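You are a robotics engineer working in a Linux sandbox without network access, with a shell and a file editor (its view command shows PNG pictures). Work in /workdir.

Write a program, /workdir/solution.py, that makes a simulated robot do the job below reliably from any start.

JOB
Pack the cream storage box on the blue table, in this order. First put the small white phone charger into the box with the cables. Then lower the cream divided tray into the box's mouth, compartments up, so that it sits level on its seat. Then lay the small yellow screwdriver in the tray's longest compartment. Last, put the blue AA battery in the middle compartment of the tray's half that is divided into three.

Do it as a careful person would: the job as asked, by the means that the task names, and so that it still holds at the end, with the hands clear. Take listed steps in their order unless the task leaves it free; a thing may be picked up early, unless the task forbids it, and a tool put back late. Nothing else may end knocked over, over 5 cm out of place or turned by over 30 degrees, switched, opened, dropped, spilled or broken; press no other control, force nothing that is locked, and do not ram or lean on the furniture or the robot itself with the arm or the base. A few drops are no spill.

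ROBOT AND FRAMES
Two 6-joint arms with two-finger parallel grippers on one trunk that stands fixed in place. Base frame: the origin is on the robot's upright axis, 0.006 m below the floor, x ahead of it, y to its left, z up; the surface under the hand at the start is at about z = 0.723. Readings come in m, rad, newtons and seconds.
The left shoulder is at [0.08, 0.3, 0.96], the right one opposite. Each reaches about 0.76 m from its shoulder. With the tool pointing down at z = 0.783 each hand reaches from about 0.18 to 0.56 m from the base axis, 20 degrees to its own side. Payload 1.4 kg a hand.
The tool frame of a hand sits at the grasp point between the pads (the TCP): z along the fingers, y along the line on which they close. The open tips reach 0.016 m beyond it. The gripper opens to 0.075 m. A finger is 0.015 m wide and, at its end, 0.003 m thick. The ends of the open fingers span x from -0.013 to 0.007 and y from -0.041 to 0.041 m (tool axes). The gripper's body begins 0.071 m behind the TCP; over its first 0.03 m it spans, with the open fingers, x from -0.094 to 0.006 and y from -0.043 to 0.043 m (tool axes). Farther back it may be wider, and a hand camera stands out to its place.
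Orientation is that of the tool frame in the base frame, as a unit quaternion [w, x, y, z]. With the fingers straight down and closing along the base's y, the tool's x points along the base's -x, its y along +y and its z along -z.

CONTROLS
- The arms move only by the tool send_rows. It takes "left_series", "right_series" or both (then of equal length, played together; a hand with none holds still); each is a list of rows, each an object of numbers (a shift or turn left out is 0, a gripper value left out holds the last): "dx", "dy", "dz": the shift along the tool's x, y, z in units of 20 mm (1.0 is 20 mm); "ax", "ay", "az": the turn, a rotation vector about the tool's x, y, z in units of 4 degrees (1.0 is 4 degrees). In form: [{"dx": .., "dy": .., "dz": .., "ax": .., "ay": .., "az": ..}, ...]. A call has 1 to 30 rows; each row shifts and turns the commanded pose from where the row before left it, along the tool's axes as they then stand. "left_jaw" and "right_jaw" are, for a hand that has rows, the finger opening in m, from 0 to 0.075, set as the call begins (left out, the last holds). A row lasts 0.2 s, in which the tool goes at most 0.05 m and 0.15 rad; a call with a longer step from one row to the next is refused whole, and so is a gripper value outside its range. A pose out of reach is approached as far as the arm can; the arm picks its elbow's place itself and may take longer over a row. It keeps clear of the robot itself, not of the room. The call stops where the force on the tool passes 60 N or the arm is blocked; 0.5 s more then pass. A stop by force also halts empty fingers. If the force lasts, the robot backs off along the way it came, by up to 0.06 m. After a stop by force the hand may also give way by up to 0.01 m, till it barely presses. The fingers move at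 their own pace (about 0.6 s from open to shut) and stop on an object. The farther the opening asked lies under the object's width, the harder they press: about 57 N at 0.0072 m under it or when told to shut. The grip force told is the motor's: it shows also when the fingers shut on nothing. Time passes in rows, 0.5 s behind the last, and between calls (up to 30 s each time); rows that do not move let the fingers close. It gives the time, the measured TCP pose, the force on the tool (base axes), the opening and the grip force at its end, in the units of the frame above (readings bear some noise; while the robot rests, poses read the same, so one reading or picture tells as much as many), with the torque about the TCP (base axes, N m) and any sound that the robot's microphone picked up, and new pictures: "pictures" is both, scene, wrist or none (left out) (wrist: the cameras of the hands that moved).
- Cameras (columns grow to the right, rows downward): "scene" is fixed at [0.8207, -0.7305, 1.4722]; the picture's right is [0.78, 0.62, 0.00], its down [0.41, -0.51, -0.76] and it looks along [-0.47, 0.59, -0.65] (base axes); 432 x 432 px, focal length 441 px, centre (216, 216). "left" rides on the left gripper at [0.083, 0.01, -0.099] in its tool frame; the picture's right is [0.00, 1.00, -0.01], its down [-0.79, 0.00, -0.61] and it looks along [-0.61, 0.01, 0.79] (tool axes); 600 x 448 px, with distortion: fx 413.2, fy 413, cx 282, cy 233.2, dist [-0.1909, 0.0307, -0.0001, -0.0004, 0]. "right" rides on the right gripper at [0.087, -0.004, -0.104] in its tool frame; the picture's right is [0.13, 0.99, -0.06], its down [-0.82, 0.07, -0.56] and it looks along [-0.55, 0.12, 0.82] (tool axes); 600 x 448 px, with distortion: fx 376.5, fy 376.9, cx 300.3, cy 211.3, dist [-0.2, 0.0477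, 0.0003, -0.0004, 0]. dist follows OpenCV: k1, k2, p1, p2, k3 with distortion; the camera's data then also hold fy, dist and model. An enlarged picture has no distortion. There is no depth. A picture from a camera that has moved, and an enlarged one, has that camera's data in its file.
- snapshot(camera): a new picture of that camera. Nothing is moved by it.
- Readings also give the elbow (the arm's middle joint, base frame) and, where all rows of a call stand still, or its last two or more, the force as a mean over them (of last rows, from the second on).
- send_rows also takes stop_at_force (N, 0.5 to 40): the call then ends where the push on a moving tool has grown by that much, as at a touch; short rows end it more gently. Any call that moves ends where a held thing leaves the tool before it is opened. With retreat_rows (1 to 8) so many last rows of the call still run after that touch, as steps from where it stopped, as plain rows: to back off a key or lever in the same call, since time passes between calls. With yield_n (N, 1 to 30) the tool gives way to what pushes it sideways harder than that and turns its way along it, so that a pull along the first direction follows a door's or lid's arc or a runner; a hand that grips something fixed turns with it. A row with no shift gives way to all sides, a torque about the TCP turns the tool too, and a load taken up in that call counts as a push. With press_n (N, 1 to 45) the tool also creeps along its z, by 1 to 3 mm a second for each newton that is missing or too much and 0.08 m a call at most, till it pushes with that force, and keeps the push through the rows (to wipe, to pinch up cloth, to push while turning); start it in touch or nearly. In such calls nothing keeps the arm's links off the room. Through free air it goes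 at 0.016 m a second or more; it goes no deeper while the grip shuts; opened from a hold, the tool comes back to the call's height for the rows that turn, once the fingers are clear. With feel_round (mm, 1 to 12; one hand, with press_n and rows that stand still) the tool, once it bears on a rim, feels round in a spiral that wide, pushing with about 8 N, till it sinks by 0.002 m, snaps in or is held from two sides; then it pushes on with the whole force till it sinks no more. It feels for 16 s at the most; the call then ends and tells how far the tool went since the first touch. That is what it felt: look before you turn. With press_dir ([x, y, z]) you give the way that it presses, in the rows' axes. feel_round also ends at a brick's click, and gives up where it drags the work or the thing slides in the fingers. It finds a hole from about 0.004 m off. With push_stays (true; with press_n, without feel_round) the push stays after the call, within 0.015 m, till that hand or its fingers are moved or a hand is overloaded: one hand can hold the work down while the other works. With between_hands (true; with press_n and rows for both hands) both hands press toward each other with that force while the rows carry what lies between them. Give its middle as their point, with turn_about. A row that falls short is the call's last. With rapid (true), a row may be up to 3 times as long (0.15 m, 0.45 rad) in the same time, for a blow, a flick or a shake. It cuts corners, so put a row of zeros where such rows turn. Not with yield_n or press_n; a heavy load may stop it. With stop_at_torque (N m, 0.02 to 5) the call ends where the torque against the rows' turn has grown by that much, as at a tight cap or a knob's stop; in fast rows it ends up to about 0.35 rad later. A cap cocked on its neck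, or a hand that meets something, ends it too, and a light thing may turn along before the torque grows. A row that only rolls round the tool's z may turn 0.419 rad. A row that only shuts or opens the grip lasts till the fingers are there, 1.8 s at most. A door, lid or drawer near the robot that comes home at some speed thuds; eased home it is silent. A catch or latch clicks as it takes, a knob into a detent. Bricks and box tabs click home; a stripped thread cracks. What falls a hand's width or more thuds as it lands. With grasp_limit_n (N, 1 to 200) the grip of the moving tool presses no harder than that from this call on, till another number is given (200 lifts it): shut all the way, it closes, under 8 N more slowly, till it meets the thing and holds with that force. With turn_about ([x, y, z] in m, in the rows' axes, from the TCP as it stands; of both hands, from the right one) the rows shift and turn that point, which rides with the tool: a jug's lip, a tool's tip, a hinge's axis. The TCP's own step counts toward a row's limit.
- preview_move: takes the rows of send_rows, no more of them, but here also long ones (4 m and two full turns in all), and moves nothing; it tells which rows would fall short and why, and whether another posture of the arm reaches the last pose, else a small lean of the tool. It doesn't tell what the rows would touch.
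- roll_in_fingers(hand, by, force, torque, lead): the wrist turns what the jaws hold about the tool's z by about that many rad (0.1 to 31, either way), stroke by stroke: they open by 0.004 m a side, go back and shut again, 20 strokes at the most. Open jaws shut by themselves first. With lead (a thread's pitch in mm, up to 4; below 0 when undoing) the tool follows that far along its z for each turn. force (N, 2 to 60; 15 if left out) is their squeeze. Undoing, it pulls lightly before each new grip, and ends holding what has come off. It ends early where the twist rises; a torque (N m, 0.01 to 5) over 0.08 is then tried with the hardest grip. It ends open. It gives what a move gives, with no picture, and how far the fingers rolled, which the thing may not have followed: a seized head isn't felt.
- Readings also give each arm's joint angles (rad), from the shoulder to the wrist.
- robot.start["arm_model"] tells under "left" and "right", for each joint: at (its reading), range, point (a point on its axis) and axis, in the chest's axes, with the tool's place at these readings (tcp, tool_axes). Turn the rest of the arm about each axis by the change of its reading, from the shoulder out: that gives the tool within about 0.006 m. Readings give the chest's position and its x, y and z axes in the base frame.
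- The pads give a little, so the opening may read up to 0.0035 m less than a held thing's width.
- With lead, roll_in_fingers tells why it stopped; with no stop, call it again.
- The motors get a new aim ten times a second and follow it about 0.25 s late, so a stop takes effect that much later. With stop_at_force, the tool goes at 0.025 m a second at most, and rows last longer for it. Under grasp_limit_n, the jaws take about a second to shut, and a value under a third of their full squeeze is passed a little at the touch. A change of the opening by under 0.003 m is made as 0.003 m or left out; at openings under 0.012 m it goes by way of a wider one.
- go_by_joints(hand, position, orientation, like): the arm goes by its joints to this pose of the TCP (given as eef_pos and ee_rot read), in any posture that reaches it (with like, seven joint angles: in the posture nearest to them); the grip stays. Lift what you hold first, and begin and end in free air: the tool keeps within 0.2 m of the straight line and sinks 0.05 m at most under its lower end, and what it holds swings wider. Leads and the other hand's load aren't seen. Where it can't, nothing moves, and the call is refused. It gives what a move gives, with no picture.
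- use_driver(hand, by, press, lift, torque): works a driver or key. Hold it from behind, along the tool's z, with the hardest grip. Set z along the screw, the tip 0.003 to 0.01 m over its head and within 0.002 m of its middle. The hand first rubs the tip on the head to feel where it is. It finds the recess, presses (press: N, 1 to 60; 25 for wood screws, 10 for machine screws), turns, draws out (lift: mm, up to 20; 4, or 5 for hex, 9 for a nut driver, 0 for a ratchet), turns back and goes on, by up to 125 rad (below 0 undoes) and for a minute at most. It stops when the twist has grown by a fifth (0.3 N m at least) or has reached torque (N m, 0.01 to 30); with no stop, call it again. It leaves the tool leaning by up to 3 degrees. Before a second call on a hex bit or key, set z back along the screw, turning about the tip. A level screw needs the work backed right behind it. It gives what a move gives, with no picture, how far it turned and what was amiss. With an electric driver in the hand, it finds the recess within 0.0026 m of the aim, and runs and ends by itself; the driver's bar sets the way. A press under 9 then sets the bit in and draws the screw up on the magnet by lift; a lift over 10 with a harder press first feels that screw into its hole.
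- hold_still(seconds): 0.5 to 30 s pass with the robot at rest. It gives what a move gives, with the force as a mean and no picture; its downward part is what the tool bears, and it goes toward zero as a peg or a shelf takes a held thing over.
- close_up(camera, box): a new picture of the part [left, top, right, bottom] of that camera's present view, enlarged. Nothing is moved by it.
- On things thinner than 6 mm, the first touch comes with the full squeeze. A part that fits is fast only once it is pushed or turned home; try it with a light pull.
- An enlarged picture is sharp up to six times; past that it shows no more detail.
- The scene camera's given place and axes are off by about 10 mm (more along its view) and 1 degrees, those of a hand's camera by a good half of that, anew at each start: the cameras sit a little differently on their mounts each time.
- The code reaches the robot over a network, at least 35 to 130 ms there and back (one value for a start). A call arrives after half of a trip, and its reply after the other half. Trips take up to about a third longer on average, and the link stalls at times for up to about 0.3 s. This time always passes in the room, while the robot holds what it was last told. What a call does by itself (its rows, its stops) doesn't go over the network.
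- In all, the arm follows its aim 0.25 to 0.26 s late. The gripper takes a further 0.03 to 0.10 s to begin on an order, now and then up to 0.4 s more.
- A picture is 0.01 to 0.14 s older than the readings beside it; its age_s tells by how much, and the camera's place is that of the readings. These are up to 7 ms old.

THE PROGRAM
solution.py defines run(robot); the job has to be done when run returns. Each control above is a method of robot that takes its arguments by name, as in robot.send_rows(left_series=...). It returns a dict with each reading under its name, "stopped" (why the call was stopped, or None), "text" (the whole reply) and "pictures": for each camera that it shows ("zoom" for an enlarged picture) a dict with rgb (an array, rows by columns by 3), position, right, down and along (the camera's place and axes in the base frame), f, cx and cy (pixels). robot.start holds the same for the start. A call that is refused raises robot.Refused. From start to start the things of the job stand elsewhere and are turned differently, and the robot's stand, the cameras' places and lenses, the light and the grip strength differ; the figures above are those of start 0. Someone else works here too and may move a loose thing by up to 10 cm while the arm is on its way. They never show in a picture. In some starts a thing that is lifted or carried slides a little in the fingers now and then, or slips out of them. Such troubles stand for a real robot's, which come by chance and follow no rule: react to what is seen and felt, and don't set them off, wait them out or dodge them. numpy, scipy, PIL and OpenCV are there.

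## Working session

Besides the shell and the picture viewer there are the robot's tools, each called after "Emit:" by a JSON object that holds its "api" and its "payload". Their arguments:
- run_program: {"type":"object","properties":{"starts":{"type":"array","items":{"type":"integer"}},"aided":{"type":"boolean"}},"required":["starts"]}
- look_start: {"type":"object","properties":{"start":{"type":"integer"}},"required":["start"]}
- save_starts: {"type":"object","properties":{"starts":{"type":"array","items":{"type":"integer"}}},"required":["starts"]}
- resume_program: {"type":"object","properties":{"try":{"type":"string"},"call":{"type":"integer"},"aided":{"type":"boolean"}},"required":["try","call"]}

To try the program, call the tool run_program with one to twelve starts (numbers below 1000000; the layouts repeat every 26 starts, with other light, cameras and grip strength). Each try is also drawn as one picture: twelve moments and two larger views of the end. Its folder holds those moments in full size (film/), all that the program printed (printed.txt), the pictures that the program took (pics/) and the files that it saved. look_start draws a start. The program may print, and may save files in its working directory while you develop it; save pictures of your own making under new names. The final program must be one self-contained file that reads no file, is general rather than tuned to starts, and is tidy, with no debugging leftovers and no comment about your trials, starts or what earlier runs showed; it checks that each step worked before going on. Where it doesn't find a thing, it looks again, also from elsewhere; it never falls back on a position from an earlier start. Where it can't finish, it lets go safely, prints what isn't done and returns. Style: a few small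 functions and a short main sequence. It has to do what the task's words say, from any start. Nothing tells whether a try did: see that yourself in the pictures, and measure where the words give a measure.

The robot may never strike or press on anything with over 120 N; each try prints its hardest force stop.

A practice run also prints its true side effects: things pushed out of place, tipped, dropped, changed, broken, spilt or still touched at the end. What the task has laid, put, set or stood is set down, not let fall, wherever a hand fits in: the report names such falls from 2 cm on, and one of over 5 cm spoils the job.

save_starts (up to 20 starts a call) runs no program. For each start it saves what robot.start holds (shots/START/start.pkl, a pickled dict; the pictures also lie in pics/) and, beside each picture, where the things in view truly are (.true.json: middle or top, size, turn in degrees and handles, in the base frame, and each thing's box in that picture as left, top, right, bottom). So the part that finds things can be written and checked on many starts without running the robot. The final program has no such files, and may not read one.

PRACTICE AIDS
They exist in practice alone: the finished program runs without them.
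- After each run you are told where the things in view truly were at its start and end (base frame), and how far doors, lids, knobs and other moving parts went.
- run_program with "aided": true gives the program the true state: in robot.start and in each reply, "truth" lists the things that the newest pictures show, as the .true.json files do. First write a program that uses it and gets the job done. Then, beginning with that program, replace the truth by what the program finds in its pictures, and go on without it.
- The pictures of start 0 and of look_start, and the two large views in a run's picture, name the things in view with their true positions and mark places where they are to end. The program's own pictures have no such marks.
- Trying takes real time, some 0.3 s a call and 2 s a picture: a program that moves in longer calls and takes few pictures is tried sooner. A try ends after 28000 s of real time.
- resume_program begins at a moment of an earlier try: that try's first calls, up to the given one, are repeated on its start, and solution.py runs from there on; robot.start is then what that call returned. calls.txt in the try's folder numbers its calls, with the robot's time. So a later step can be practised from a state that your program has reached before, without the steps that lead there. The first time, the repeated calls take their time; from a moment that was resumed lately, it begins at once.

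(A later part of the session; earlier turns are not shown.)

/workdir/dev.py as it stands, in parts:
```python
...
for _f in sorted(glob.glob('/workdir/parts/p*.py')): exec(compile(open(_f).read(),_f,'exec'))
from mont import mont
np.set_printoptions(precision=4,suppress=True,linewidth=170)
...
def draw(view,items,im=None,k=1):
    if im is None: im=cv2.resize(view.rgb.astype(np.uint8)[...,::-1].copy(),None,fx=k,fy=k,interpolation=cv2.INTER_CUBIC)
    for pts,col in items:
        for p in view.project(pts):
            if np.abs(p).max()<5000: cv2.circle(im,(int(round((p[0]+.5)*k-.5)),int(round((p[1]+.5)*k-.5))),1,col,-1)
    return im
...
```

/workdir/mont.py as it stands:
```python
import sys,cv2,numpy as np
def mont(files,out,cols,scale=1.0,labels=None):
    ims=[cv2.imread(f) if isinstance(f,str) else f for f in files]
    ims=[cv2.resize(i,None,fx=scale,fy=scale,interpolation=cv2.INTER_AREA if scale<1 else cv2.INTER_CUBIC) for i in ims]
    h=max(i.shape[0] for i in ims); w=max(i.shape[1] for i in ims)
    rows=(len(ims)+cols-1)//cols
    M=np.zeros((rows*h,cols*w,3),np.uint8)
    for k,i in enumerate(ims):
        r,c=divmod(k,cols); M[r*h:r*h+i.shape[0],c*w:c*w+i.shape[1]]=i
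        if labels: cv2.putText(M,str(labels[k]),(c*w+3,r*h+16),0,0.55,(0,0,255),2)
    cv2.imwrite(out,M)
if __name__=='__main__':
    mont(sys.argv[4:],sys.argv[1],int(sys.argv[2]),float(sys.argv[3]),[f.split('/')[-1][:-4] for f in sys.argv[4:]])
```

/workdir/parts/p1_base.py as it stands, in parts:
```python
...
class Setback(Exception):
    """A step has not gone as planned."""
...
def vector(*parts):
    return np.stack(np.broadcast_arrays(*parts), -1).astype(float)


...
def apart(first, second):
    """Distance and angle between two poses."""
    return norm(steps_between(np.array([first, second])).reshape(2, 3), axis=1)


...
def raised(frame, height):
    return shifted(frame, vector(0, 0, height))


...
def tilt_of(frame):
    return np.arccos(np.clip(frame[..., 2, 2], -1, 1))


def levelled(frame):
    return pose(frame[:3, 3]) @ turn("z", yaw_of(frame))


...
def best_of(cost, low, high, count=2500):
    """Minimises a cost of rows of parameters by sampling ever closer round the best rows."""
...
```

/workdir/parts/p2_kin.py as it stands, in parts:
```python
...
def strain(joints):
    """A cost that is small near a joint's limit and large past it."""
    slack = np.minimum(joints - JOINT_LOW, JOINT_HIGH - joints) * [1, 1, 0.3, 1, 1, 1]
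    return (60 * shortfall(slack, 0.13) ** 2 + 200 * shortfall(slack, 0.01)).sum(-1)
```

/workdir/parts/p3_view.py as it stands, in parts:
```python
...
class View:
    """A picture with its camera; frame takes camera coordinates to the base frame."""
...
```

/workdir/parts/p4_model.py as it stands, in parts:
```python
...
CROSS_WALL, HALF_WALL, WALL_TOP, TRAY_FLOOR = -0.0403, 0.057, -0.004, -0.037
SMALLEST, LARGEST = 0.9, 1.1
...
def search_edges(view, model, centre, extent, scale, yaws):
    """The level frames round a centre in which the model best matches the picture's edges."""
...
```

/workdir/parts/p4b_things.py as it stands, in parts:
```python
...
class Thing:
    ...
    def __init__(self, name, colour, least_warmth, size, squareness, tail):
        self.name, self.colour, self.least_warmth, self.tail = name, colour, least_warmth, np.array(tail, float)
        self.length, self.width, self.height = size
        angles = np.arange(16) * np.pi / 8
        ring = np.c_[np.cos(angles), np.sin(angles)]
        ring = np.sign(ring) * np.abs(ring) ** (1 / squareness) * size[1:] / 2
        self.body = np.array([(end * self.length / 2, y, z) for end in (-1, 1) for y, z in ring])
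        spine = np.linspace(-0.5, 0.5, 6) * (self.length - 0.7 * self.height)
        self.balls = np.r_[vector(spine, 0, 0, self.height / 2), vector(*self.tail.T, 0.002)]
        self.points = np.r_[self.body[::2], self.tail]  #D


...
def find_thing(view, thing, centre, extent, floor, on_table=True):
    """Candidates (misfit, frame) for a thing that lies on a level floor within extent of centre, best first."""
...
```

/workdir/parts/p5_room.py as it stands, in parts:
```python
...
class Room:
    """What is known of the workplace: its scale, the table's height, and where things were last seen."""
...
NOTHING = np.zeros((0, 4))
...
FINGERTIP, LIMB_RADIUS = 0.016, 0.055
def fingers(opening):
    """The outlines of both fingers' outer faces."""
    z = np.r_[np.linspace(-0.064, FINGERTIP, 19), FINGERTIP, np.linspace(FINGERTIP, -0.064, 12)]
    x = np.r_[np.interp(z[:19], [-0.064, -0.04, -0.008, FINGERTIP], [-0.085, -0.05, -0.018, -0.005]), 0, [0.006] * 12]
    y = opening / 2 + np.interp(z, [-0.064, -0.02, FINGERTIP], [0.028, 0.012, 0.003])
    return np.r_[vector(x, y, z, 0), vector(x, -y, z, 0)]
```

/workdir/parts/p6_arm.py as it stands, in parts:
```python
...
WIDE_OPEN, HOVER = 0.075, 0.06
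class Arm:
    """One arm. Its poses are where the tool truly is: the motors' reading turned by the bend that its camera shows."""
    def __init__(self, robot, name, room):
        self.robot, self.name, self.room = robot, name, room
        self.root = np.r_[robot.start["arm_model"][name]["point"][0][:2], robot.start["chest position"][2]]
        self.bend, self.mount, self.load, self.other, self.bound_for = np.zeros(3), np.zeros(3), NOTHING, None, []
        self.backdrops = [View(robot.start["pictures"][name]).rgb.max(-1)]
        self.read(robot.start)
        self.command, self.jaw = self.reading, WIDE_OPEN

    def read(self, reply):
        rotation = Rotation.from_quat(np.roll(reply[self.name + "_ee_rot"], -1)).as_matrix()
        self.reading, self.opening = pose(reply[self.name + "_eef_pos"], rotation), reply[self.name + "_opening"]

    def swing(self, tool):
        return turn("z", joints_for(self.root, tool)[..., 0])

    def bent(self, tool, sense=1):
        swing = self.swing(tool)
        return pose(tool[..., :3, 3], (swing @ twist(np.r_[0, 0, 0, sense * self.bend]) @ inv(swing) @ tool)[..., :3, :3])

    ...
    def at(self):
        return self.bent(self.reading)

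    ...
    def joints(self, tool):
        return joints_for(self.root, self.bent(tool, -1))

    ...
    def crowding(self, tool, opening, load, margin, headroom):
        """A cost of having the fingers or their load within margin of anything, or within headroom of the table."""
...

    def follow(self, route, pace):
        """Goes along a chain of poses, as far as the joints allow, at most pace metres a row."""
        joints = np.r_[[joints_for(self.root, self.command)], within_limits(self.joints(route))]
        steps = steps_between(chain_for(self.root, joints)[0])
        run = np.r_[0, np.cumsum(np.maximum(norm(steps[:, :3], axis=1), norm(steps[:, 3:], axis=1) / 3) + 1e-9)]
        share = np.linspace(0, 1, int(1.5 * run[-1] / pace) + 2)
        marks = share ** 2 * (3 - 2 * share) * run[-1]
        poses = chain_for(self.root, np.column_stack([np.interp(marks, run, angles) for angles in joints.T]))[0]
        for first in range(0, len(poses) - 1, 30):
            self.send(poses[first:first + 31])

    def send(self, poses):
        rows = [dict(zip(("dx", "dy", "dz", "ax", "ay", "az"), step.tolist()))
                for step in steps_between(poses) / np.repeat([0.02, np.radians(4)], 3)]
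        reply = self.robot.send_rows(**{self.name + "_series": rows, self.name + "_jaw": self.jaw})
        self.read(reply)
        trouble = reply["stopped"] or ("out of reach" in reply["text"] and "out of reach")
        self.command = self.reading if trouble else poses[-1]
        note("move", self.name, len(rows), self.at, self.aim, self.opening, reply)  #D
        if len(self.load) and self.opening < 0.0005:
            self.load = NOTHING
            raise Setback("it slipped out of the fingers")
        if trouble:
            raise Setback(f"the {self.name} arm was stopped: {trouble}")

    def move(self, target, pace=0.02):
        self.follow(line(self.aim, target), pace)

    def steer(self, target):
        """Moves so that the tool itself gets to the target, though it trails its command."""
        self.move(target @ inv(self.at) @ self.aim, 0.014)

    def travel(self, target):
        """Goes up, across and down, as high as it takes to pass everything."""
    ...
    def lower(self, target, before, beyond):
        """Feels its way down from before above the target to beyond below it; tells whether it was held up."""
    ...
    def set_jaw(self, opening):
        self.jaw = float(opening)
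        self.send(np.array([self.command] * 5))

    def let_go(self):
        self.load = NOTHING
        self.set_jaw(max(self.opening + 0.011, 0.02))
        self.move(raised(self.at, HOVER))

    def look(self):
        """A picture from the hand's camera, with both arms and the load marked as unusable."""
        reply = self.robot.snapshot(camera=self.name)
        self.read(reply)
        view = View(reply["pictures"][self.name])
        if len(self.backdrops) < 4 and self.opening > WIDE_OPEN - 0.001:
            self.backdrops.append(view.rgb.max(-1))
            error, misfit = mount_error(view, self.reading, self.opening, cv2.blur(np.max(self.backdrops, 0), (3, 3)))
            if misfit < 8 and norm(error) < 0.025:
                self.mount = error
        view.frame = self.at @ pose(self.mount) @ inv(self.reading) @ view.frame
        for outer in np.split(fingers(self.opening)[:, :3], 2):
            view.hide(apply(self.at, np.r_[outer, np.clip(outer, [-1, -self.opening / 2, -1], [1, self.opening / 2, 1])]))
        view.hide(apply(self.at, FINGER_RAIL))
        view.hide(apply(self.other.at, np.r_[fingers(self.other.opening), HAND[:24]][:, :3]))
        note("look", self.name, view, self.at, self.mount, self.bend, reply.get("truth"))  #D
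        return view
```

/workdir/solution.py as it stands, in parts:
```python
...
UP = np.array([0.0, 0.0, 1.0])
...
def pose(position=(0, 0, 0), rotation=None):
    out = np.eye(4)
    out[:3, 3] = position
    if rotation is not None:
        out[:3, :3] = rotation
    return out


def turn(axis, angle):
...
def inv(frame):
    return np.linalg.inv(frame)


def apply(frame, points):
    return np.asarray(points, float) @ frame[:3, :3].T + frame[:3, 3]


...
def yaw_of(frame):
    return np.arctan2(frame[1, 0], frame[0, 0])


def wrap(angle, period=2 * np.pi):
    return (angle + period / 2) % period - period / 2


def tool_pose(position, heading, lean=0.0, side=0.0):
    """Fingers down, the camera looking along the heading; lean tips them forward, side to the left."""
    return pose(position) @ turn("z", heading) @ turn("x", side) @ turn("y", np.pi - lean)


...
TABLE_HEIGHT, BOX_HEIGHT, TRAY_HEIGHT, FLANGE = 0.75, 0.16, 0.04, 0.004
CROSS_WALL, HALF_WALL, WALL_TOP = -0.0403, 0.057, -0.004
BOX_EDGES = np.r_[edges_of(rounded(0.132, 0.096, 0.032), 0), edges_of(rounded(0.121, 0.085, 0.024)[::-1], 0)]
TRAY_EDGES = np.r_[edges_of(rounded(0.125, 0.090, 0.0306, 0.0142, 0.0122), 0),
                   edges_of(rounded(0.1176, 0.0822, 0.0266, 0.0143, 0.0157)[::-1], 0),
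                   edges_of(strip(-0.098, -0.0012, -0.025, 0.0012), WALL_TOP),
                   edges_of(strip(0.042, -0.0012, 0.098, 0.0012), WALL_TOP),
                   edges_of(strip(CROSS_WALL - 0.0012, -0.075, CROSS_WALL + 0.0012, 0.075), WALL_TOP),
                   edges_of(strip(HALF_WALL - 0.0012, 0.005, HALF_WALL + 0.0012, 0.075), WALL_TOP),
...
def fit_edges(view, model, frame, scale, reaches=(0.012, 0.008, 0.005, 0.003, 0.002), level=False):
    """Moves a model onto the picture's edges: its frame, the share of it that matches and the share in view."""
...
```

```bash
cd /workdir && python - <<'E'
s=open('parts/p6_arm.py').read()
s=s.replace('''    def send(self, poses):''','''    def send(self, poses, **options):''')
s=s.replace('''self.name + "_jaw": self.jaw})''','''self.name + "_jaw": self.jaw}, **options)''')
s=s.replace('''was stopped: {trouble}")
''','''was stopped: {trouble}")
        return reply
''')
s=s.replace('''        reply = self.robot.snapshot(camera=self.name)
        self.read(reply)
''','''        reply = self.send(np.array([self.command] * 2), pictures="wrist")
''')
s=s.replace('''        self.bend, self.mount, self.load, self.other, self.bound_for = np.zeros(3), np.zeros(3), NOTHING, None, []
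''','''        self.bend, self.mount, self.other, self.bound_for = np.zeros(3), np.zeros(3), None, []
        self.load, self.grip, self.taken_at = NOTHING, None, None
''')
s=s.replace('''    def let_go(self):''','''    def grasp(self, frame, balls, widths):
        """Shuts the fingers on a thing that is made of balls in a frame."""
        self.set_jaw(0)
        if not widths[0] < self.opening < widths[1]:
            raise Setback("the fingers missed it")
        self.grip, self.taken_at = inv(frame) @ self.at, self.at
        self.load = held(balls, self.grip)

    def let_go(self):''')
s=s.replace('''    def follow(self, route, pace):''','''    def effort(self, tool, opening, load=NOTHING):
        """A cost of coming straight down to a pose."""
        way_down = np.array([tool, raised(tool, HOVER)])
        return [1, 0.3] @ strain(self.joints(way_down)) + self.crowding(way_down, opening, load, 0.007, 0).max(0)

    def follow(self, route, pace):''')
open('parts/p6_arm.py','w').write(s)
s=open('parts/p5_room.py').read()
s+='''

def held(balls, grip):
    """A thing's balls in the tool frame, where grip is the tool's pose in the thing's frame."""
    return np.c_[apply(inv(grip), balls[:, :3]), balls[:, 3]]


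def lowest(tool, balls):
    return (apply(tool, balls[:, :3])[..., 2] - balls[:, 3]).min(-1)
'''
open('parts/p5_room.py','w').write(s)
s=open('parts/p4b_things.py').read()
s=s.replace('''        self.points = np.r_''','''        self.middle = (self.tail[:, 0].max() - self.length / 2) / 2
        self.points = np.r_''')
open('parts/p4b_things.py','w').write(s)
E
cat > parts/p7_look.py <<'E'


# ---------------------------------------------------------------- looking for things

CAMERA, SIGHT = np.array([0.085, 0, -0.1]), np.array([-0.45, 0, 0.893])
SLANTS = [(0.15, 0, -1), (0.6, 0.4, -1), (0.6, -0.4, -1)]
HALF_TURN, YAWS = turn("z", np.pi), np.radians(np.arange(0, 360, 6))


def look_at(arm, point, distance, slant=SLANTS[0]):
    """Takes the hand's camera to where it sees a point from about that distance and direction."""
    def tool_for(heading, lean, side, reach):
        return tool_pose(point, heading, lean, side) @ pose(-CAMERA - np.multiply.outer(reach, SIGHT))

    def cost(*values):
        tool = tool_for(*values)
        astray = norm(tool[..., :3, :3] @ SIGHT - slant / norm(slant), axis=-1)
        detour = norm(arm.joints(tool) - arm.joints(arm.aim), axis=-1)
        return (strain(arm.joints(tool)) + arm.crowding(tool, arm.opening, arm.load, 0.035, 0.07)
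                + (astray / 0.35) ** 2 + ((values[3] - distance) / 0.04) ** 2 + 0.3 * detour ** 2)

    arm.travel(tool_for(*best_of(cost, [-2.2, -0.6, -0.8, 0.22], [2.2, 1.0, 0.8, 0.6], 1200)[0]))
    return arm.look()


def best_fit(view, model, guesses):
    """Of the fits that start from guesses (frame, scale), the one that explains most edges, with its scale."""
    fits = [fit_edges(view, model, frame @ flip, scale) + (scale,) for frame, scale in guesses
            for flip in (np.eye(4), HALF_TURN)]
    return max(fits, key=lambda fit: (fit[1] - 0.6) * fit[2])


def sight(view, model, guess, scale):
    """The frame of the box or tray near a guess, or None if the picture does not show it well."""
    guesses = [found[1:] for found in search_edges(view, model, guess[:3, 3], 0.15, scale, YAWS)]
    frame, match, seen, _ = best_fit(view, model, [(guess, scale)] + guesses)
    if model is BOX_EDGES and apart(guess, frame)[1] > np.pi / 2:
        frame = frame @ HALF_TURN
    note("sight", "box" if model is BOX_EDGES else "tray", frame, match, seen, scale, guess)  #D
    return frame if match > 0.78 and seen > 0.3 else None


def locate(arm, model, guess, from_here=False):
    """Finds the box or tray again, looking from several sides if need be."""
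    views = (look_at(arm, guess[:3, 3], 0.33 + 0.04 * k, slant) for k, slant in enumerate(SLANTS))
    for view in itertools.chain([arm.look()] if from_here else [], views):
        frame = sight(view, model, guess, arm.room.scale)
        if frame is not None:
            return frame
    raise Setback(f"the {'box' if model is BOX_EDGES else 'tray'} is not in sight")


def discover(arm, model, height, spots):
    """Finds the box or tray and its scale. Its rim is level, which also tells how the arm is bent."""
    for slant, spot in itertools.product(SLANTS, spots):
        point, clear_views = np.r_[spot, height], 0
        for distance in (0.42, 0.35, 0.32, 0.38):
            view = look_at(arm, point, distance, slant)
            guesses = sorted((guess for scale in np.arange(SMALLEST, LARGEST, 0.02) for guess in
                              search_edges(view, model, np.r_[point[:2], height * scale], 0.22, scale, YAWS)),
                             key=lambda guess: -guess[0])
            frame, match, seen, tried = best_fit(view, model, [guess[1:] for guess in guesses[:10]])
            note("sight", "box" if model is BOX_EDGES else "tray", frame, match, seen, tried, pose(point))  #D
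            if match < 0.8 or tilt_of(frame) > 0.2:
                break
            point = frame[:3, 3]
            if seen > 0.6:
                clear_views, before = clear_views + 1, arm.at
                arm.bend = arm.bend + np.cross(frame[:3, 2], UP) @ arm.swing(before)[:3, :3] / clear_views
                eye, rim = apply(arm.at @ inv(before), [view.eye, point])
                scale = eye[2] / (height + (eye[2] - rim[2]) / tried)
                point = eye + (rim - eye) * scale / tried
                if clear_views == 2:
                    return pose(point) @ turn("z", yaw_of(frame)), scale
    raise Setback(f"the {'box' if model is BOX_EDGES else 'tray'} is not in sight")


def within(frame, point, half_x, half_y):
    return bool((np.abs(apply(inv(frame), point)[:2]) < [half_x, half_y]).all())


def spot_thing(view, room, thing, centre, extent):
    """The frame of a small thing that the picture shows on the table round a centre or in the tray, or None."""
    s = room.scale
    found = [(misfit, frame) for misfit, frame in find_thing(view, thing, centre, extent, room.table)
             if not within(room.box, frame[:3, 3], 0.11 * s, 0.075 * s)]
    found += [(misfit, frame) for misfit, frame in
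              find_thing(view, thing, room.tray[:3, 3], 0.16, room.tray[2, 3] + TRAY_FLOOR * s, on_table=False)
              if within(room.tray, frame[:3, 3], 0.115 * s, 0.08 * s) and thing is not CHARGER]
    misfit, frame = min(found + [(3.6, None)], key=lambda candidate: candidate[0])
    note("thing", thing.name, sorted(found, key=lambda candidate: candidate[0])[:3])  #D
    return frame


def seek(arm, thing, from_here=False):
    """Finds a small thing: where it was last, else anywhere on this arm's side of the table or in the tray."""
    room = arm.room
    spots = [room.places[thing]] if thing in room.places else []
    spots += [(x, y, room.table) for x, y in ((0.45, -0.33), (0.6, -0.25), (0.35, -0.2), (0.4, -0.52))]
    views = (look_at(arm, spot, 0.33, slant) for slant in SLANTS for spot in spots + [room.box[:3, 3]])
    for view in itertools.chain([arm.look()] if from_here else [], views):
        frames = {each: spot_thing(view, room, each, (0.5, -0.3), 0.36)
                  for each in (CHARGER, SCREWDRIVER, BATTERY) if each is thing or each not in room.places}
        room.places.update({each: frame[:3, 3] for each, frame in frames.items() if frame is not None})
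        if frames[thing] is not None:
            return frames[thing]
    raise Setback(f"the {thing.name} is not in sight")


def approach(arm, frame, plan, find):
    """Hovers over the pose planned for a thing, until a look from there shows that the thing has stayed put."""
    target = plan(frame)
    for _ in range(6):
        hover = raised(target, HOVER)
        arm.travel(hover) if any(apart(arm.aim, hover) > [0.03, 0.3]) else arm.move(hover)
        seen = find(frame)
        moved = apart(frame, seen)
        target, frame = plan(seen) if any(moved > [0.025, 0.25]) else seen @ inv(frame) @ target, seen
        if all(moved < [0.01, 0.12]):
            return target, frame
    raise Setback("it does not stay in one place")
E
cat > parts/p8_job.py <<'E'


# ---------------------------------------------------------------- handling the small things

SPREAD = 0.026
LONG_COMPARTMENT, MIDDLE_COMPARTMENT = (0.033, -0.039, 0.078, 0.04), (0.008, 0.039, 0.049, 0.04)


def plan_pick(arm, thing, grip, frame):
    """The best tool pose for taking a thing with this grip, fingertips on the floor, and its cost."""
    roll = np.radians(np.arange(-36, 37, 4))
    tools = frame @ turn("x", roll) @ grip
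    tools = raised(tools, frame[2, 3] - thing.height / 2 - lowest(tools, fingers(thing.width + SPREAD)))
    costs = arm.effort(tools, thing.width + SPREAD) + (roll / 0.25) ** 2
    return tools[costs.argmin()], costs.min()


def plan_place(arm, thing, grip, spot, leeway):
    """The best tool pose for laying a thing down within leeway of a spot on a floor, and its cost."""
    load = held(thing.balls, grip)

    def tool_for(x, y, rise, yaw, pitch, roll):
        lying = spot @ pose(vector(x, y, 0)) @ turn("z", yaw) @ turn("y", pitch) @ turn("x", roll)
        tool = lying @ pose([-thing.middle, 0, 0]) @ grip
        return raised(tool, spot[2, 3] + rise - lowest(tool, np.r_[fingers(thing.width), load]))

    def cost(x, y, rise, yaw, pitch, roll):
        return (arm.effort(tool_for(x, y, rise, yaw, pitch, roll), thing.width + 0.01, load)
                + (x ** 2 + y ** 2 + 4 * rise ** 2) * 4 / leeway ** 2 + (pitch / 0.12) ** 2 + (roll / 0.4) ** 2)

    values, least = best_of(cost, [-leeway, -leeway, 0, -3.6, -0.35, -0.8], [leeway, leeway, leeway * 0.7, 3.6, 0.35, 0.8], 1500)
    note("place", thing.name, values, least)  #D
    return tool_for(*values), least


def plan_grasp(arm, thing, frame, spot, leeway):
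    """The tool pose for taking a thing so that it can also be laid down at the spot."""
    grips = [tool_pose([0, 0, 0], heading, lean) @ pose([0, 0, thing.height / 2 - FINGERTIP])
             for heading in (0, np.pi) for lean in np.radians([-12, 0, 12, 25, 38])]
    options = sorted(((grip,) + plan_pick(arm, thing, grip, frame) for grip in grips), key=lambda option: option[2])
    best, least = None, 150
    for grip, tool, cost in options:
        cost += 12 * (1 + grip[2, 2])
        if cost < least:
            cost += plan_place(arm, thing, grip, spot, leeway)[1]
        if cost < least:
            best, least = tool, cost
    note("grasp", thing.name, best, least)  #D
    if best is None:
        raise Setback(f"the {thing.name} is out of reach")
    return best


def pick_up(arm, thing, frame, spot, leeway):
    room, opening = arm.room, thing.width + SPREAD
    arm.jaw = WIDE_OPEN
    target, frame = approach(arm, frame, lambda seen: plan_grasp(arm, thing, seen, spot, leeway),
                             lambda _: seek(arm, thing, from_here=True))
    arm.set_jaw(opening)
    arm.lower(target, 0.025, 0.02)
    floor = lowest(arm.at, fingers(opening))
    found = find_thing(arm.look(), thing, frame[:3, 3], 0.1, floor, on_table=False)
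    note("thing", thing.name, found[:3])  #D
    note("touch", floor, room.table)  #D
    if abs(floor - room.table) < 0.012:
        room.table = floor
    frame = found[0][1] if found and found[0][0] < 3.6 else raised(frame, floor + thing.height / 2 - frame[2, 3])
    along, across, _ = apply(inv(frame), apply(arm.at, [0, 0, FINGERTIP - thing.height / 2]))
    if abs(along) > 0.3 * thing.length or abs(across) > SPREAD / 2:
        raise Setback(f"the {thing.name} is not between the fingers")
    squared = frame @ pose([0, across, 0]) @ turn("z", wrap(yaw_of(inv(frame) @ arm.at @ turn("z", np.pi / 2)) + np.pi / 2, np.pi))
    arm.grasp(squared, thing.balls, (0.55 * thing.width, 1.3 * thing.width))
    arm.move(raised(arm.at, HOVER))


def stow_charger(arm):
    """Lowers the charger onto the cables, at a spot where it lies well under the tray's seat."""
    room, s = arm.room, arm.room.scale
    depth = pose([0, 0, -0.08 * s])
    if not len(arm.load):
        pick_up(arm, CHARGER, seek(arm, CHARGER), room.box @ depth, 0.04)
    room.box = levelled(locate(arm, BOX_EDGES, room.box))
    tried = []
    for x, y in ((0, 0), (0.03, 0.02), (-0.03, -0.02), (0.03, -0.02), (-0.03, 0.02)):
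        target = plan_place(arm, CHARGER, arm.grip, room.box @ depth @ pose([x, y, 0]), 0.03)[0]
        arm.travel(raised(target, 0.09))
        touched = arm.lower(target, 0.04, 0.035)
        top = (apply(inv(room.box) @ arm.at, arm.load[:, :3])[:, 2] + arm.load[:, 3]).max()
        note("probe", x, y, touched, top / s + BOX_HEIGHT)  #D
        if touched and top < (FLANGE - TRAY_HEIGHT) * s - 0.008:
            break
        arm.move(raised(target, 0.06))
    arm.let_go()
    arm.jaw = WIDE_OPEN
    look_at(arm, room.box[:3, 3], 0.3)
    return True


def lay_in_tray(arm, thing, compartment):
    """Tells whether the thing lies in its compartment; if it does not, lays it there."""
    room, s = arm.room, arm.room.scale
    x, y, half_x, half_y = np.multiply(compartment, s)
    floor = pose([x, y, TRAY_FLOOR * s])

    def find_tray(guess, from_here=True):
        room.tray = levelled(locate(arm, TRAY_EDGES, guess, from_here))
        room.box = raised(room.tray, -FLANGE * s)
        return room.tray

    if not len(arm.load):
        frame = seek(arm, thing)
        if within(room.tray @ floor, frame[:3, 3], half_x, half_y):
            return True
        pick_up(arm, thing, frame, room.tray @ floor, 0.02)
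    target, _ = approach(arm, find_tray(room.tray, False), lambda tray: plan_place(arm, thing, arm.grip, tray @ floor, 0.02)[0], find_tray)
    arm.lower(target, 0.04, 0.016)
    room.places[thing] = arm.at[:3, 3]
    arm.let_go()
    arm.jaw = WIDE_OPEN
    return False


# ---------------------------------------------------------------- handling the tray

WALL_SPREAD = 0.034


def seats(room):
    return room.box @ pose([0, 0, FLANGE * room.scale]) @ np.array([np.eye(4), HALF_TURN])


def plan_tray_grasp(arm, tray):
    """The tool pose for taking the tray by its handle or an inner wall so that it can also be seated."""
    s = arm.room.scale
    walls = [(0.01, 0, 0), (-0.07, 0, 0), (0.078, 0, 0),
             (CROSS_WALL, 0.04, np.pi / 2), (CROSS_WALL, -0.04, np.pi / 2), (HALF_WALL, 0.04, np.pi / 2)]
    grips = np.array([pose([x * s, y * s, TRAY_FLOOR * s + 0.022]) @ turn("z", way) @ tool_pose([along, 0, 0], heading, lean)
                      for x, y, way in walls for along in (-0.008, 0, 0.008) for heading in (0, np.pi)
                      for lean in np.radians(np.arange(-15, 46, 5))])
    seating = np.min([arm.effort(seat @ grips, WALL_SPREAD) for seat in seats(arm.room)], axis=0)
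    costs = (arm.effort(tray @ grips, WALL_SPREAD) + seating
             + (norm(grips[:, :2, 3], axis=1) / 0.035) ** 2 + 12 * (1 + grips[:, 2, 2]))
    note("grasp", "tray", grips[costs.argmin()], costs.min())  #D
    return tray @ grips[costs.argmin()]


def take_tray(arm):
    room = arm.room

    def find_tray(guess):
        room.tray = locate(arm, TRAY_EDGES, guess, from_here=True)
        return room.tray

    arm.jaw = WIDE_OPEN
    target, tray = approach(arm, room.tray, lambda seen: plan_tray_grasp(arm, seen), find_tray)
    arm.set_jaw(WALL_SPREAD)
    if arm.lower(target, 0.04, 0) and (arm.at - target)[2, 3] > 0.008:
        raise Setback("the fingers landed on the tray")
    rim = TRAY_EDGES[:160:4, :3]
    arm.grasp(tray, vector(*np.r_[rim, rim * 0.88 - TRAY_HEIGHT * UP].T * room.scale, 0), (0.0005, 0.014))


def seat_tray(arm, watcher):
    """Lowers the held tray into the box while the other hand's camera watches both."""
    room, s = arm.room, arm.room.scale
    flip = arm.effort(seats(room) @ arm.grip, WALL_SPREAD).argmin()
    arm.bound_for = [raised(seats(room)[flip] @ arm.grip, height) for height in (0, 0.08)]
    look_at(watcher, room.box[:3, 3] + 0.03 * UP, 0.38, (0.35, 0.55, -0.75))
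    room.box = locate(watcher, BOX_EDGES, room.box, from_here=True)
    arm.bound_for = []
    arm.move(raised(arm.at, HOVER))
    arm.travel(raised(seats(room)[flip] @ arm.grip, 0.08))
    for height in (0.055, 0.045, 0.02):
        tray = sight(watcher.look(), TRAY_EDGES, arm.at @ inv(arm.grip), s)
        if tray is not None:
            arm.grip = inv(tray) @ arm.at
        arm.steer(raised(seats(room)[flip] @ arm.grip, height))
    tray = sight(watcher.look(), TRAY_EDGES, arm.at @ inv(arm.grip), s)
    if tray is not None:
        arm.grip = inv(tray) @ arm.at
    arm.lower(seats(room)[flip] @ arm.grip, 0.015, 0.012)
    room.tray = seats(room)[flip]
    arm.let_go()
    park(arm)
    tray = locate(watcher, TRAY_EDGES, room.tray, from_here=True)
    note("seated", inv(room.tray) @ tray)  #D
    room.tray = tray


def fit_tray(arm, watcher):
    park(watcher)
    if not len(arm.load):
        arm.room.tray = locate(arm, TRAY_EDGES, arm.room.tray)
        take_tray(arm)
    seat_tray(arm, watcher)
    return True


# ---------------------------------------------------------------- the job

def park(arm):
    side = np.sign(arm.root[1])
    arm.travel(tool_pose([0.27, 0.42 * side, 1.08], 0.35 * side, 0.27))


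def survey(left, right):
    room = left.room
    box, box_scale = discover(right, BOX_EDGES, TABLE_HEIGHT + BOX_HEIGHT, [(0.5, -0.07), (0.5, -0.25), (0.5, 0.1)])
    room.box, room.scale, room.table = box, box_scale, TABLE_HEIGHT * box_scale
    room.tray, _ = discover(left, TRAY_EDGES, TABLE_HEIGHT + TRAY_HEIGHT, [(0.5, 0.3), (0.4, 0.45), (0.6, 0.2)])
    park(left)
    note("survey", room.box, room.tray, room.scale, _)  #D
    return True


def persist(step, arms):
    """Repeats a step until it reports that it is done."""
    for _ in range(6):
        try:
            if step():
                return True
        except Setback as setback:
            print("Trying again:", setback)
            note("setback", str(setback))  #D
            for arm in arms:
                if not len(arm.load) and arm.jaw < WIDE_OPEN:
                    arm.let_go()
    return False


def run(robot):
    room = Room()
    left, right = Arm(robot, "left", room), Arm(robot, "right", room)
    left.other, right.other = right, left
    steps = [("find the box and the tray", lambda: survey(left, right)),
             ("put the charger into the box", lambda: stow_charger(right)),
             ("seat the tray", lambda: fit_tray(left, right)),
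             ("lay the screwdriver in the tray", lambda: lay_in_tray(right, SCREWDRIVER, LONG_COMPARTMENT)),
             ("put the battery in the tray", lambda: lay_in_tray(right, BATTERY, MIDDLE_COMPARTMENT))]
    while steps and persist(steps[0][1], (left, right)):
        steps.pop(0)
    for arm in (left, right):
        park(arm)
    print("Not done: " + "; ".join(name for name, _ in steps) if steps else "The box is packed.")
E
cat > parts/x_rec.py <<'E'


import pickle, time, traceback
NOTES = []
def note(kind, *items):
    if kind == "move":
        r = items[-1]; n = items[0]
        extra = [l for l in r["text"].split("\n") if not l.startswith(("left", "right", "time_s", "chest"))]
        items = items[:-1] + (r["time_s"], r[n + "_force"], r["stopped"], extra)
    if kind == "look":
        v = items[1]
        items = (items[0], dict(frame=v.frame, rgb=np.uint8(v.rgb), focal=v.focal, centre=v.centre, k1=v.k1, k2=v.k2, usable=np.uint8(v.usable))) + items[2:]
    NOTES.append((kind,) + items)
_run = run
def run(robot):
    t = time.process_time()
    try:
        _run(robot)
    except Exception:
        print(traceback.format_exc()[-700:])
    finally:
        print("cpu", round(time.process_time() - t), "looks", sum(n[0] == "look" for n in NOTES))
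        pickle.dump(NOTES, open("log.pkl", "wb"))
E
cat > build.py <<'E'
import glob,sys
s=''.join(open(f).read() for f in sorted(glob.glob('/workdir/parts/p*.py')))
if 'dev' in sys.argv: s+=open('/workdir/parts/x_rec.py').read()
else: s=''.join(l for l in s.splitlines(True) if not l.rstrip().endswith('#D'))
for extra in sys.argv[2:]: s+=open(extra).read()
compile(s,'s','exec'); open('/workdir/solution.py','w').write(s); print(len(s.splitlines()),'lines')
E
sed -i 's/^from mont import mont/from mont import mont\ndef note(*a): pass/' dev.py; python build.py dev; df -h /workdir | tail -1
```

```text
1048 lines
/dev/vda        252G  1.7G   80G   3% /
```

Emit:
{"api": "run_program", "payload": {"starts": [0], "aided": true}}

```text
start 0: the program ran to its end; ended at 320 s after 183 calls; force stops 0; side effects: box tray is still touched; picture: runs/006_start0/film.png
truly, at the start (base frame, m): phone charger middle [0.343, -0.419, 0.733], turned -150.0 degrees; divided tray middle [0.505, 0.214, 0.742], turned 70.0 degrees; tray seat in the storage box's mouth top [0.463, -0.122, 0.841], turned 167.0 degrees; small screwdriver middle [0.493, -0.391, 0.728], turned 117.0 degrees; long tray compartment top [0.551, 0.231, 0.725], turned 70.0 degrees; aa battery middle [0.422, -0.507, 0.729], turned -40.0 degrees; middle tray compartment top [0.471, 0.234, 0.725], turned 70.0 degrees; blower cord middle [0.431, -0.196, 0.797]; hot air blower middle [0.445, -0.195, 0.784], turned 170.0 degrees; blower plug middle [0.414, -0.142, 0.787], turned -48.0 degrees; storage box middle [0.463, -0.122, 0.799], turned 167.0 degrees; modem middle [0.467, -0.157, 0.741], turned -103.0 degrees; coiled black cable middle [0.49, -0.115, 0.801]; coiled cable jack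 middle [0.524, -0.122, 0.802], turned -176.0 degrees; thin black cable middle [0.498, -0.1, 0.79]; first audio cable jack middle [0.497, -0.087, 0.8], turned 106.0 degrees
truly, at the end (base frame, m): phone charger middle [0.474, -0.158, 0.809], turned -97.0 degrees; divided tray middle [0.316, 0.379, 1.062], turned 110.0 degrees; tray seat in the storage box's mouth top [0.463, -0.122, 0.841], turned 167.0 degrees; small screwdriver middle [0.493, -0.391, 0.728], turned 117.0 degrees; aa battery middle [0.422, -0.507, 0.729], turned -40.0 degrees; middle tray compartment top [0.276, 0.373, 1.053], turned 110.0 degrees; blower cord middle [0.431, -0.197, 0.797]; hot air blower middle [0.445, -0.195, 0.784], turned 169.0 degrees; blower plug middle [0.416, -0.141, 0.788], turned -49.0 degrees
truly, parts that move: left lid latch turns from 0 (shut) to 100 (open) degrees: 0.2 at the start, 0.2 to 0.2 on the way, 0.2 at the end; blower fan turns from 0 (shut) to 360 (open) degrees: -0 at the start, -0 to -0 on the way, -0 at the end; blower switch slides from 0 (shut) to 9 (open) mm: -0 at the start, -0 to -0 on the way, -0 at the end; lid carry handle turns from 0 (shut) to 180 (open) degrees: -0 at the start, -0 to -0 on the way, -0 at the end
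Trying again: the tray is not in sight
Trying again: the fingers landed on the tray
Trying again: the fingers landed on the tray
Trying again: the fingers landed on the tray
Trying again: the box is not in sight
Trying again: the box is not in sight
Not done: seat the tray; lay the screwdriver in the tray; put the battery in the tray
cpu 17 looks 43
```

```bash
cd /workdir && cat > lv.py <<'E'
"""lv.py RUN [a:b] [m] -> list notes (m: with moves);  lv.py RUN pics i j k.. [scale=..] -> montage v/a.png of looks (note indices or a:b)"""
from dev import *
def load(run): return pickle.load(open(glob.glob(f'/workdir/runs/{run}')[0]+'/log.pkl','rb'))
def mkview(d):
    v=View.__new__(View); v.__dict__.update(d); v.rgb=np.float32(d['rgb']); v.usable=np.float32(d['usable'])
    v.tone=np.log(cv2.GaussianBlur(v.rgb@np.float32([.9,.5,-.4]),(0,0),.7).clip(0)+25); return v
def fr(F): return 'None' if F is None else '[%.0f %.0f %.0f y%.0f t%.1f]'%(*F[:3,3]*1000,np.degrees(yaw_of(F)),np.degrees(tilt_of(F)))
def tl(F): return 'None' if F is None else '[%.0f %.0f %.0f h%.0f t%.0f]'%(*F[:3,3]*1000,np.degrees(np.arctan2(-F[0,1],F[1,1])),180-np.degrees(tilt_of(F)))
TH={t.name:t for t in (CHARGER,SCREWDRIVER,BATTERY)}
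def text(n):
    k=n[0]
    if k=='move': return f"{n[1][0]} {n[2]}r {tl(n[3])} lag {((n[3]-n[4])[:3,3]*1000).round(1)} {np.degrees(apart(n[3],n[4])[1]):.1f} o{n[5]*1000:.1f} t{n[6]:.0f} {n[8] or ''} {' '.join(n[9])[:150]}"
    if k=='look': return f"LOOK {n[1][0]} {tl(n[3])}"
    if k=='sight': return f"  {n[1]} {fr(n[2])} q{n[3]:.2f} seen{n[4]:.2f} s{n[5]:.3f}"
    if k=='thing': return f"  {n[1]} "+' '.join(f'{m:.1f}{fr(F)}' for m,F in n[2][:1])
    return k+' '+' '.join(tl(x) if getattr(x,'shape',0)==(4,4) and x[2,2]<0 else fr(x) if getattr(x,'shape',0)==(4,4) else f'{x:.4g}' if isinstance(x,float) else str(np.round(x,3)) if isinstance(x,np.ndarray) else str(x) for x in n[1:])
def picture(N,i):
    v=mkview(N[i][2]); items=[]
    for n in N[i+1:]:
        if n[0] in('look','move'): break
        if n[0]=='sight': items.append((apply(n[2],(BOX_EDGES if n[1]=='box' else TRAY_EDGES)[:,:3]*n[5]),(0,0,255) if n[1]=='box' else (0,160,0)))
        if n[0]=='thing' and n[2] and n[2][0][0]<6: items.append((apply(n[2][0][1],TH[n[1]].points),(255,0,255)))
    im=draw(v,items); c=cv2.findContours(np.uint8(v.usable<.5),cv2.RETR_LIST,cv2.CHAIN_APPROX_NONE)[0]; cv2.drawContours(im,c,-1,(0,200,255),1)
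    return im
if __name__=='__main__':
    N=load(sys.argv[1]); A=sys.argv[2:]
    if A and A[0]=='pics':
        I=[i for a in A[1:] for i in (range(*map(int,a.split(':'))) if ':' in a else [int(a)]) if i<len(N) and N[i][0]=='look']
        cols=2 if len(I)<3 else 3 if len(I)<7 else 4 if len(I)<13 else 5
        mont([picture(N,i) for i in I],'v/a.png',cols,min(1,2.6/cols),[str(i) for i in I])
    else:
        a,b=next((map(int,x.split(':')) for x in A if ':' in x),(0,len(N))); out=''
        for i,n in list(enumerate(N))[a:b]:
            if n[0] in('move','place') and 'm' not in A: continue
            t=text(n); out+=t if t.startswith('  ') else f'\n{i} {t}'
        print(out)
E
python lv.py 006_start0
```

```text
2 LOOK r [407 -132 1170 h-94 t38]  box [452 -125 870 y78 t3.0] q0.97 seen0.82 s0.940
6 LOOK r [422 -143 1092 h-96 t30]  box [461 -114 865 y79 t1.7] q0.99 seen0.89 s0.960
10 LOOK l [419 279 1063 h-96 t30]  tray [510 219 751 y71 t0.9] q0.96 seen1.00 s0.980
14 LOOK l [458 191 980 h-109 t30]  tray [507 215 754 y71 t0.3] q0.91 seen0.96 s0.980
17 survey [463 -116 867 y79 t0.0] [506 215 761 y71 t0.0] 0.9533 0.9628
20 LOOK r [425 -355 922 h-102 t26]  charger   screwdriver 1.6[507 -401 721 y116 t0.0]  battery 1.3[432 -502 722 y144 t0.0]
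26 LOOK r [553 -287 921 h-104 t31]  charger 16.1[632 -352 726 y-102 t0.0]
30 LOOK r [350 -226 915 h-64 t25]  charger 14.7[208 -138 726 y24 t0.0]
34 LOOK r [353 -536 915 h-124 t30]  charger 1.3[340 -407 726 y34 t0.0]
39 grasp charger [340 -407 731 h34 t0] 0.002135
43 LOOK r [339 -407 790 h34 t1]  charger 0.8[339 -419 726 y32 t0.0]
47 LOOK r [337 -416 790 h32 t0]  charger 0.9[338 -419 726 y32 t0.0]
57 LOOK r [338 -420 739 h32 t0]  charger 2.7[337 -420 734 y32 t0.0]
59 touch 0.7229 0.715
64 LOOK r [398 -112 1052 h126 t32]  box [467 -126 873 y79 t1.4] q0.96 seen0.80 s0.953
75 probe 0 0 True 0.1182
86 probe 0.03 0.02 True 0.1247
100 probe -0.03 -0.02 True 0.1067
105 LOOK r [417 -110 1034 h126 t32]
109 LOOK l [468 249 963 h62 t25]  tray [503 211 758 y71 t0.6] q0.92 seen0.85 s0.953
111 grasp tray [54 30 -13 h-90 t25] 4.305
114 LOOK l [490 272 801 h-19 t24]  tray [504 213 760 y71 t0.9] q0.84 seen0.64 s0.953
130 LOOK r [359 -242 1100 h75 t24]
132 LOOK r [359 -242 1100 h75 t24]  box [463 -122 867 y78 t0.6] q0.91 seen0.97 s0.953
137 LOOK r [359 -242 1100 h75 t24]  tray [460 -119 939 y79 t2.1] q0.89 seen0.83 s0.953
141 LOOK r [359 -242 1100 h75 t24]  tray [462 -121 913 y79 t2.3] q0.89 seen0.82 s0.953
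145 LOOK r [359 -242 1100 h75 t24]  tray [462 -123 916 y78 t0.3] q0.87 seen0.82 s0.953
149 LOOK r [359 -242 1100 h75 t24]  tray [461 -123 892 y78 t0.4] q0.85 seen0.82 s0.953
157 LOOK r [359 -242 1100 h75 t24]  tray [463 -120 869 y78 t0.2] q0.76 seen1.00 s0.953
161 LOOK r [398 -121 1064 h126 t31]  tray [467 -125 876 y79 t1.2] q0.66 seen0.96 s0.953
165 LOOK r [346 -170 1080 h97 t32]  tray [466 -127 872 y78 t1.1] q0.74 seen1.00 s0.953
169 LOOK r [306 -99 1097 h-43 t23]  tray [462 -123 867 y78 t1.2] q0.76 seen0.97 s0.953
171 setback the tray is not in sight
177 LOOK l [422 -62 1065 h64 t33]  tray [463 -125 879 y78 t0.9] q0.84 seen0.78 s0.953
179 grasp tray [54 30 -13 h-90 t25] 4.279
182 LOOK l [446 -67 933 h-11 t26]  tray [462 -123 882 y78 t1.3] q0.92 seen0.60 s0.953
190 setback the fingers landed on the tray
196 LOOK l [424 -76 1069 h73 t31]  tray [466 -123 880 y79 t0.9] q0.81 seen0.78 s0.953
198 grasp tray [54 30 -13 h-90 t25] 4.279
201 LOOK l [448 -63 932 h-11 t26]  tray [463 -123 883 y78 t1.3] q0.92 seen0.57 s0.953
208 setback the fingers landed on the tray
214 LOOK l [421 -77 1070 h72 t30]  tray [466 -123 880 y79 t0.9] q0.83 seen0.78 s0.953
216 grasp tray [54 30 -13 h-90 t25] 4.279
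219 LOOK l [447 -64 931 h-11 t26]  tray [463 -122 883 y78 t1.3] q0.93 seen0.59 s0.953
228 setback the fingers landed on the tray
234 LOOK l [424 -76 1069 h72 t31]  tray [466 -123 879 y79 t1.0] q0.84 seen0.78 s0.953
236 grasp tray [54 30 -13 h-90 t25] 4.278
239 LOOK l [447 -63 931 h-11 t26]  tray [463 -123 883 y78 t1.3] q0.91 seen0.58 s0.953
251 LOOK r [356 -243 1095 h72 t23]
253 LOOK r [356 -243 1095 h72 t23]  box [468 -120 863 y79 t3.1] q0.74 seen0.84 s0.953
257 LOOK r [394 -218 1054 h-64 t43]  box [462 -116 875 y78 t1.0] q0.67 seen0.73 s0.953
261 LOOK r [364 -225 1064 h-59 t43]  box [468 -114 873 y77 t3.0] q0.67 seen0.75 s0.953
265 LOOK r [319 -148 1113 h-63 t31]  box [466 -117 864 y80 t2.8] q0.62 seen0.69 s0.953
267 setback the box is not in sight
271 LOOK r [356 -243 1095 h72 t23]
273 LOOK r [356 -243 1095 h72 t23]  box [468 -120 863 y79 t3.2] q0.75 seen0.84 s0.953
277 LOOK r [395 -217 1052 h-64 t43]  box [462 -115 875 y78 t0.9] q0.69 seen0.74 s0.953
281 LOOK r [363 -225 1063 h-59 t44]  box [468 -114 873 y77 t3.0] q0.67 seen0.76 s0.953
285 LOOK r [319 -149 1112 h-63 t32]  box [462 -116 866 y78 t1.1] q0.65 seen0.69 s0.953
287 setback the box is not in sight
```

```bash
cd /workdir && python lv.py 006_start0 pics 20 47 57 64 105 114 132 141 149 157 161 253; python lv.py 006_start0 49:63 m;  python lv.py 006_start0 88:103 m; python lv.py 006_start0 151:157 m; python lv.py 006_start0 184:191 m
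```

```text
49 r 4r [337 -417 790 h32 t0] lag [-1.8  1.8 -0.6] 0.4 o51.9 t54  
50 r 4r [343 -421 761 h32 t1] lag [3.3 0.1 4.3] 0.2 o51.9 t56  
51 r 1r [338 -420 755 h32 t0] lag [ 2.9 -0.3  4.7] 0.6 o51.9 t56  
52 r 1r [336 -418 748 h32 t0] lag [0.3 0.6 3.3] 0.3 o51.9 t57  
53 r 1r [337 -419 741 h32 t1] lag [-1.   0.8  2.7] 0.4 o51.9 t58  
54 r 1r [338 -420 739 h32 t0] lag [-1.6  0.6  6.6] 0.6 o51.9 t59  
55 r 1r [338 -420 739 h32 t0] lag [-2.4  0.2 12.4] 0.8 o52.2 t60  
56 r 1r [338 -420 739 h32 t0] lag [-2.4  0.2 12.4] 0.8 o52.2 t60  
57 LOOK r [338 -420 739 h32 t0]  charger 2.7[337 -420 734 y32 t0.0]
59 touch 0.7229 0.715
60 r 4r [337 -418 739 h32 t1] lag [-3.2  1.7 12.4] 1.0 o23.8 t62  
61 r 6r [333 -417 794 h32 t1] lag [-3.5  1.2 -4.8] 0.8 o23.8 t64  
62 r 25r [399 -112 1052 h126 t32] lag [-0.1 -0.1 -5.8] 0.9 o23.8 t69  

88 place charger [-0.     0.     0.     0.108 -0.004  0.004] 0.0016
89 r 20r [477 -166 898 h85 t1] lag [-1.3  0.4 -5.6] 0.7 o23.8 t99  
90 r 5r [479 -167 861 h85 t1] lag [-0.8  0.5  2. ] 0.1 o23.8 t101  
91 r 1r [478 -167 857 h85 t1] lag [-1.4 -0.1  4.3] 0.4 o23.8 t102  
92 r 1r [478 -167 852 h85 t1] lag [-1.6 -0.3  4.7] 0.5 o23.8 t102  
93 r 1r [480 -166 847 h85 t1] lag [-0.2  0.5  5.6] 0.6 o23.8 t103  
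94 r 1r [478 -167 840 h85 t1] lag [-0.9  0.4  4.7] 0.7 o23.8 t104  
95 r 1r [478 -168 834 h85 t1] lag [-2.  -0.4  4.7] 0.3 o23.8 t104  
96 r 1r [481 -166 828 h85 t0] lag [0.4 0.1 4.8] 0.5 o23.8 t105  
97 r 1r [479 -165 822 h85 t1] lag [0.7 1.5 5.5] 0.6 o23.8 t106  
98 r 1r [479 -167 818 h85 t1] lag [1.1 1.5 7.2] 0.8 o23.8 t107  
99 r 1r [479 -167 817 h85 t1] lag [ 1.9  1.1 11.6] 1.0 o23.8 t108  
100 probe -0.03 -0.02 True 0.1067
101 r 4r [479 -167 814 h85 t1] lag [1.5 1.1 8.8] 0.9 o34.8 t109  
102 r 6r [476 -168 866 h85 t2] lag [-2.7 -0.8 -7.4] 1.2 o34.8 t111  

151 l 1r [447 -62 885 h-13 t26] lag [-3.8  2.  -6.8] 1.4 o1.2 t161  
152 l 1r [448 -60 884 h-12 t25] lag [-3.7  2.9 -1.1] 1.2 o1.2 t162  
153 l 4r [447 -60 884 h-13 t25] lag [-5.1  3.3 -1.4] 1.5 o20.3 t164  
154 l 5r [447 -60 949 h-12 t26] lag [ 0.1 -0.3  5. ] 0.7 o20.3 t166  
155 l 20r [273 421 1080 h20 t16] lag [2.6 0.8 0.4] 0.5 o20.3 t170  
156 r 1r [359 -242 1100 h75 t24] lag [-2.3  0.4 -0.4] 0.4 o74.8 t171  

184 l 4r [446 -67 927 h-11 t26] lag [ 0.9 -0.6  2.7] 0.7 o34.5 t204  
185 l 3r [443 -63 900 h-12 t24] lag [-0.2  0.4 -4.9] 0.7 o34.5 t205  
186 l 1r [444 -63 893 h-12 t25] lag [-0.3  0.8 -5.9] 0.8 o34.5 t206  
187 l 1r [444 -64 890 h-13 t25] lag [-0.4  0.1 -3.2] 0.6 o34.5 t207  
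188 l 1r [444 -64 886 h-12 t25] lag [-0.6 -0.6 -1.2] 0.5 o34.5 t208  
189 l 1r [444 -65 884 h-12 t25] lag [-0.6 -1.8  2.4] 0.6 o34.5 t208  
190 setback the fingers landed on the tray
```

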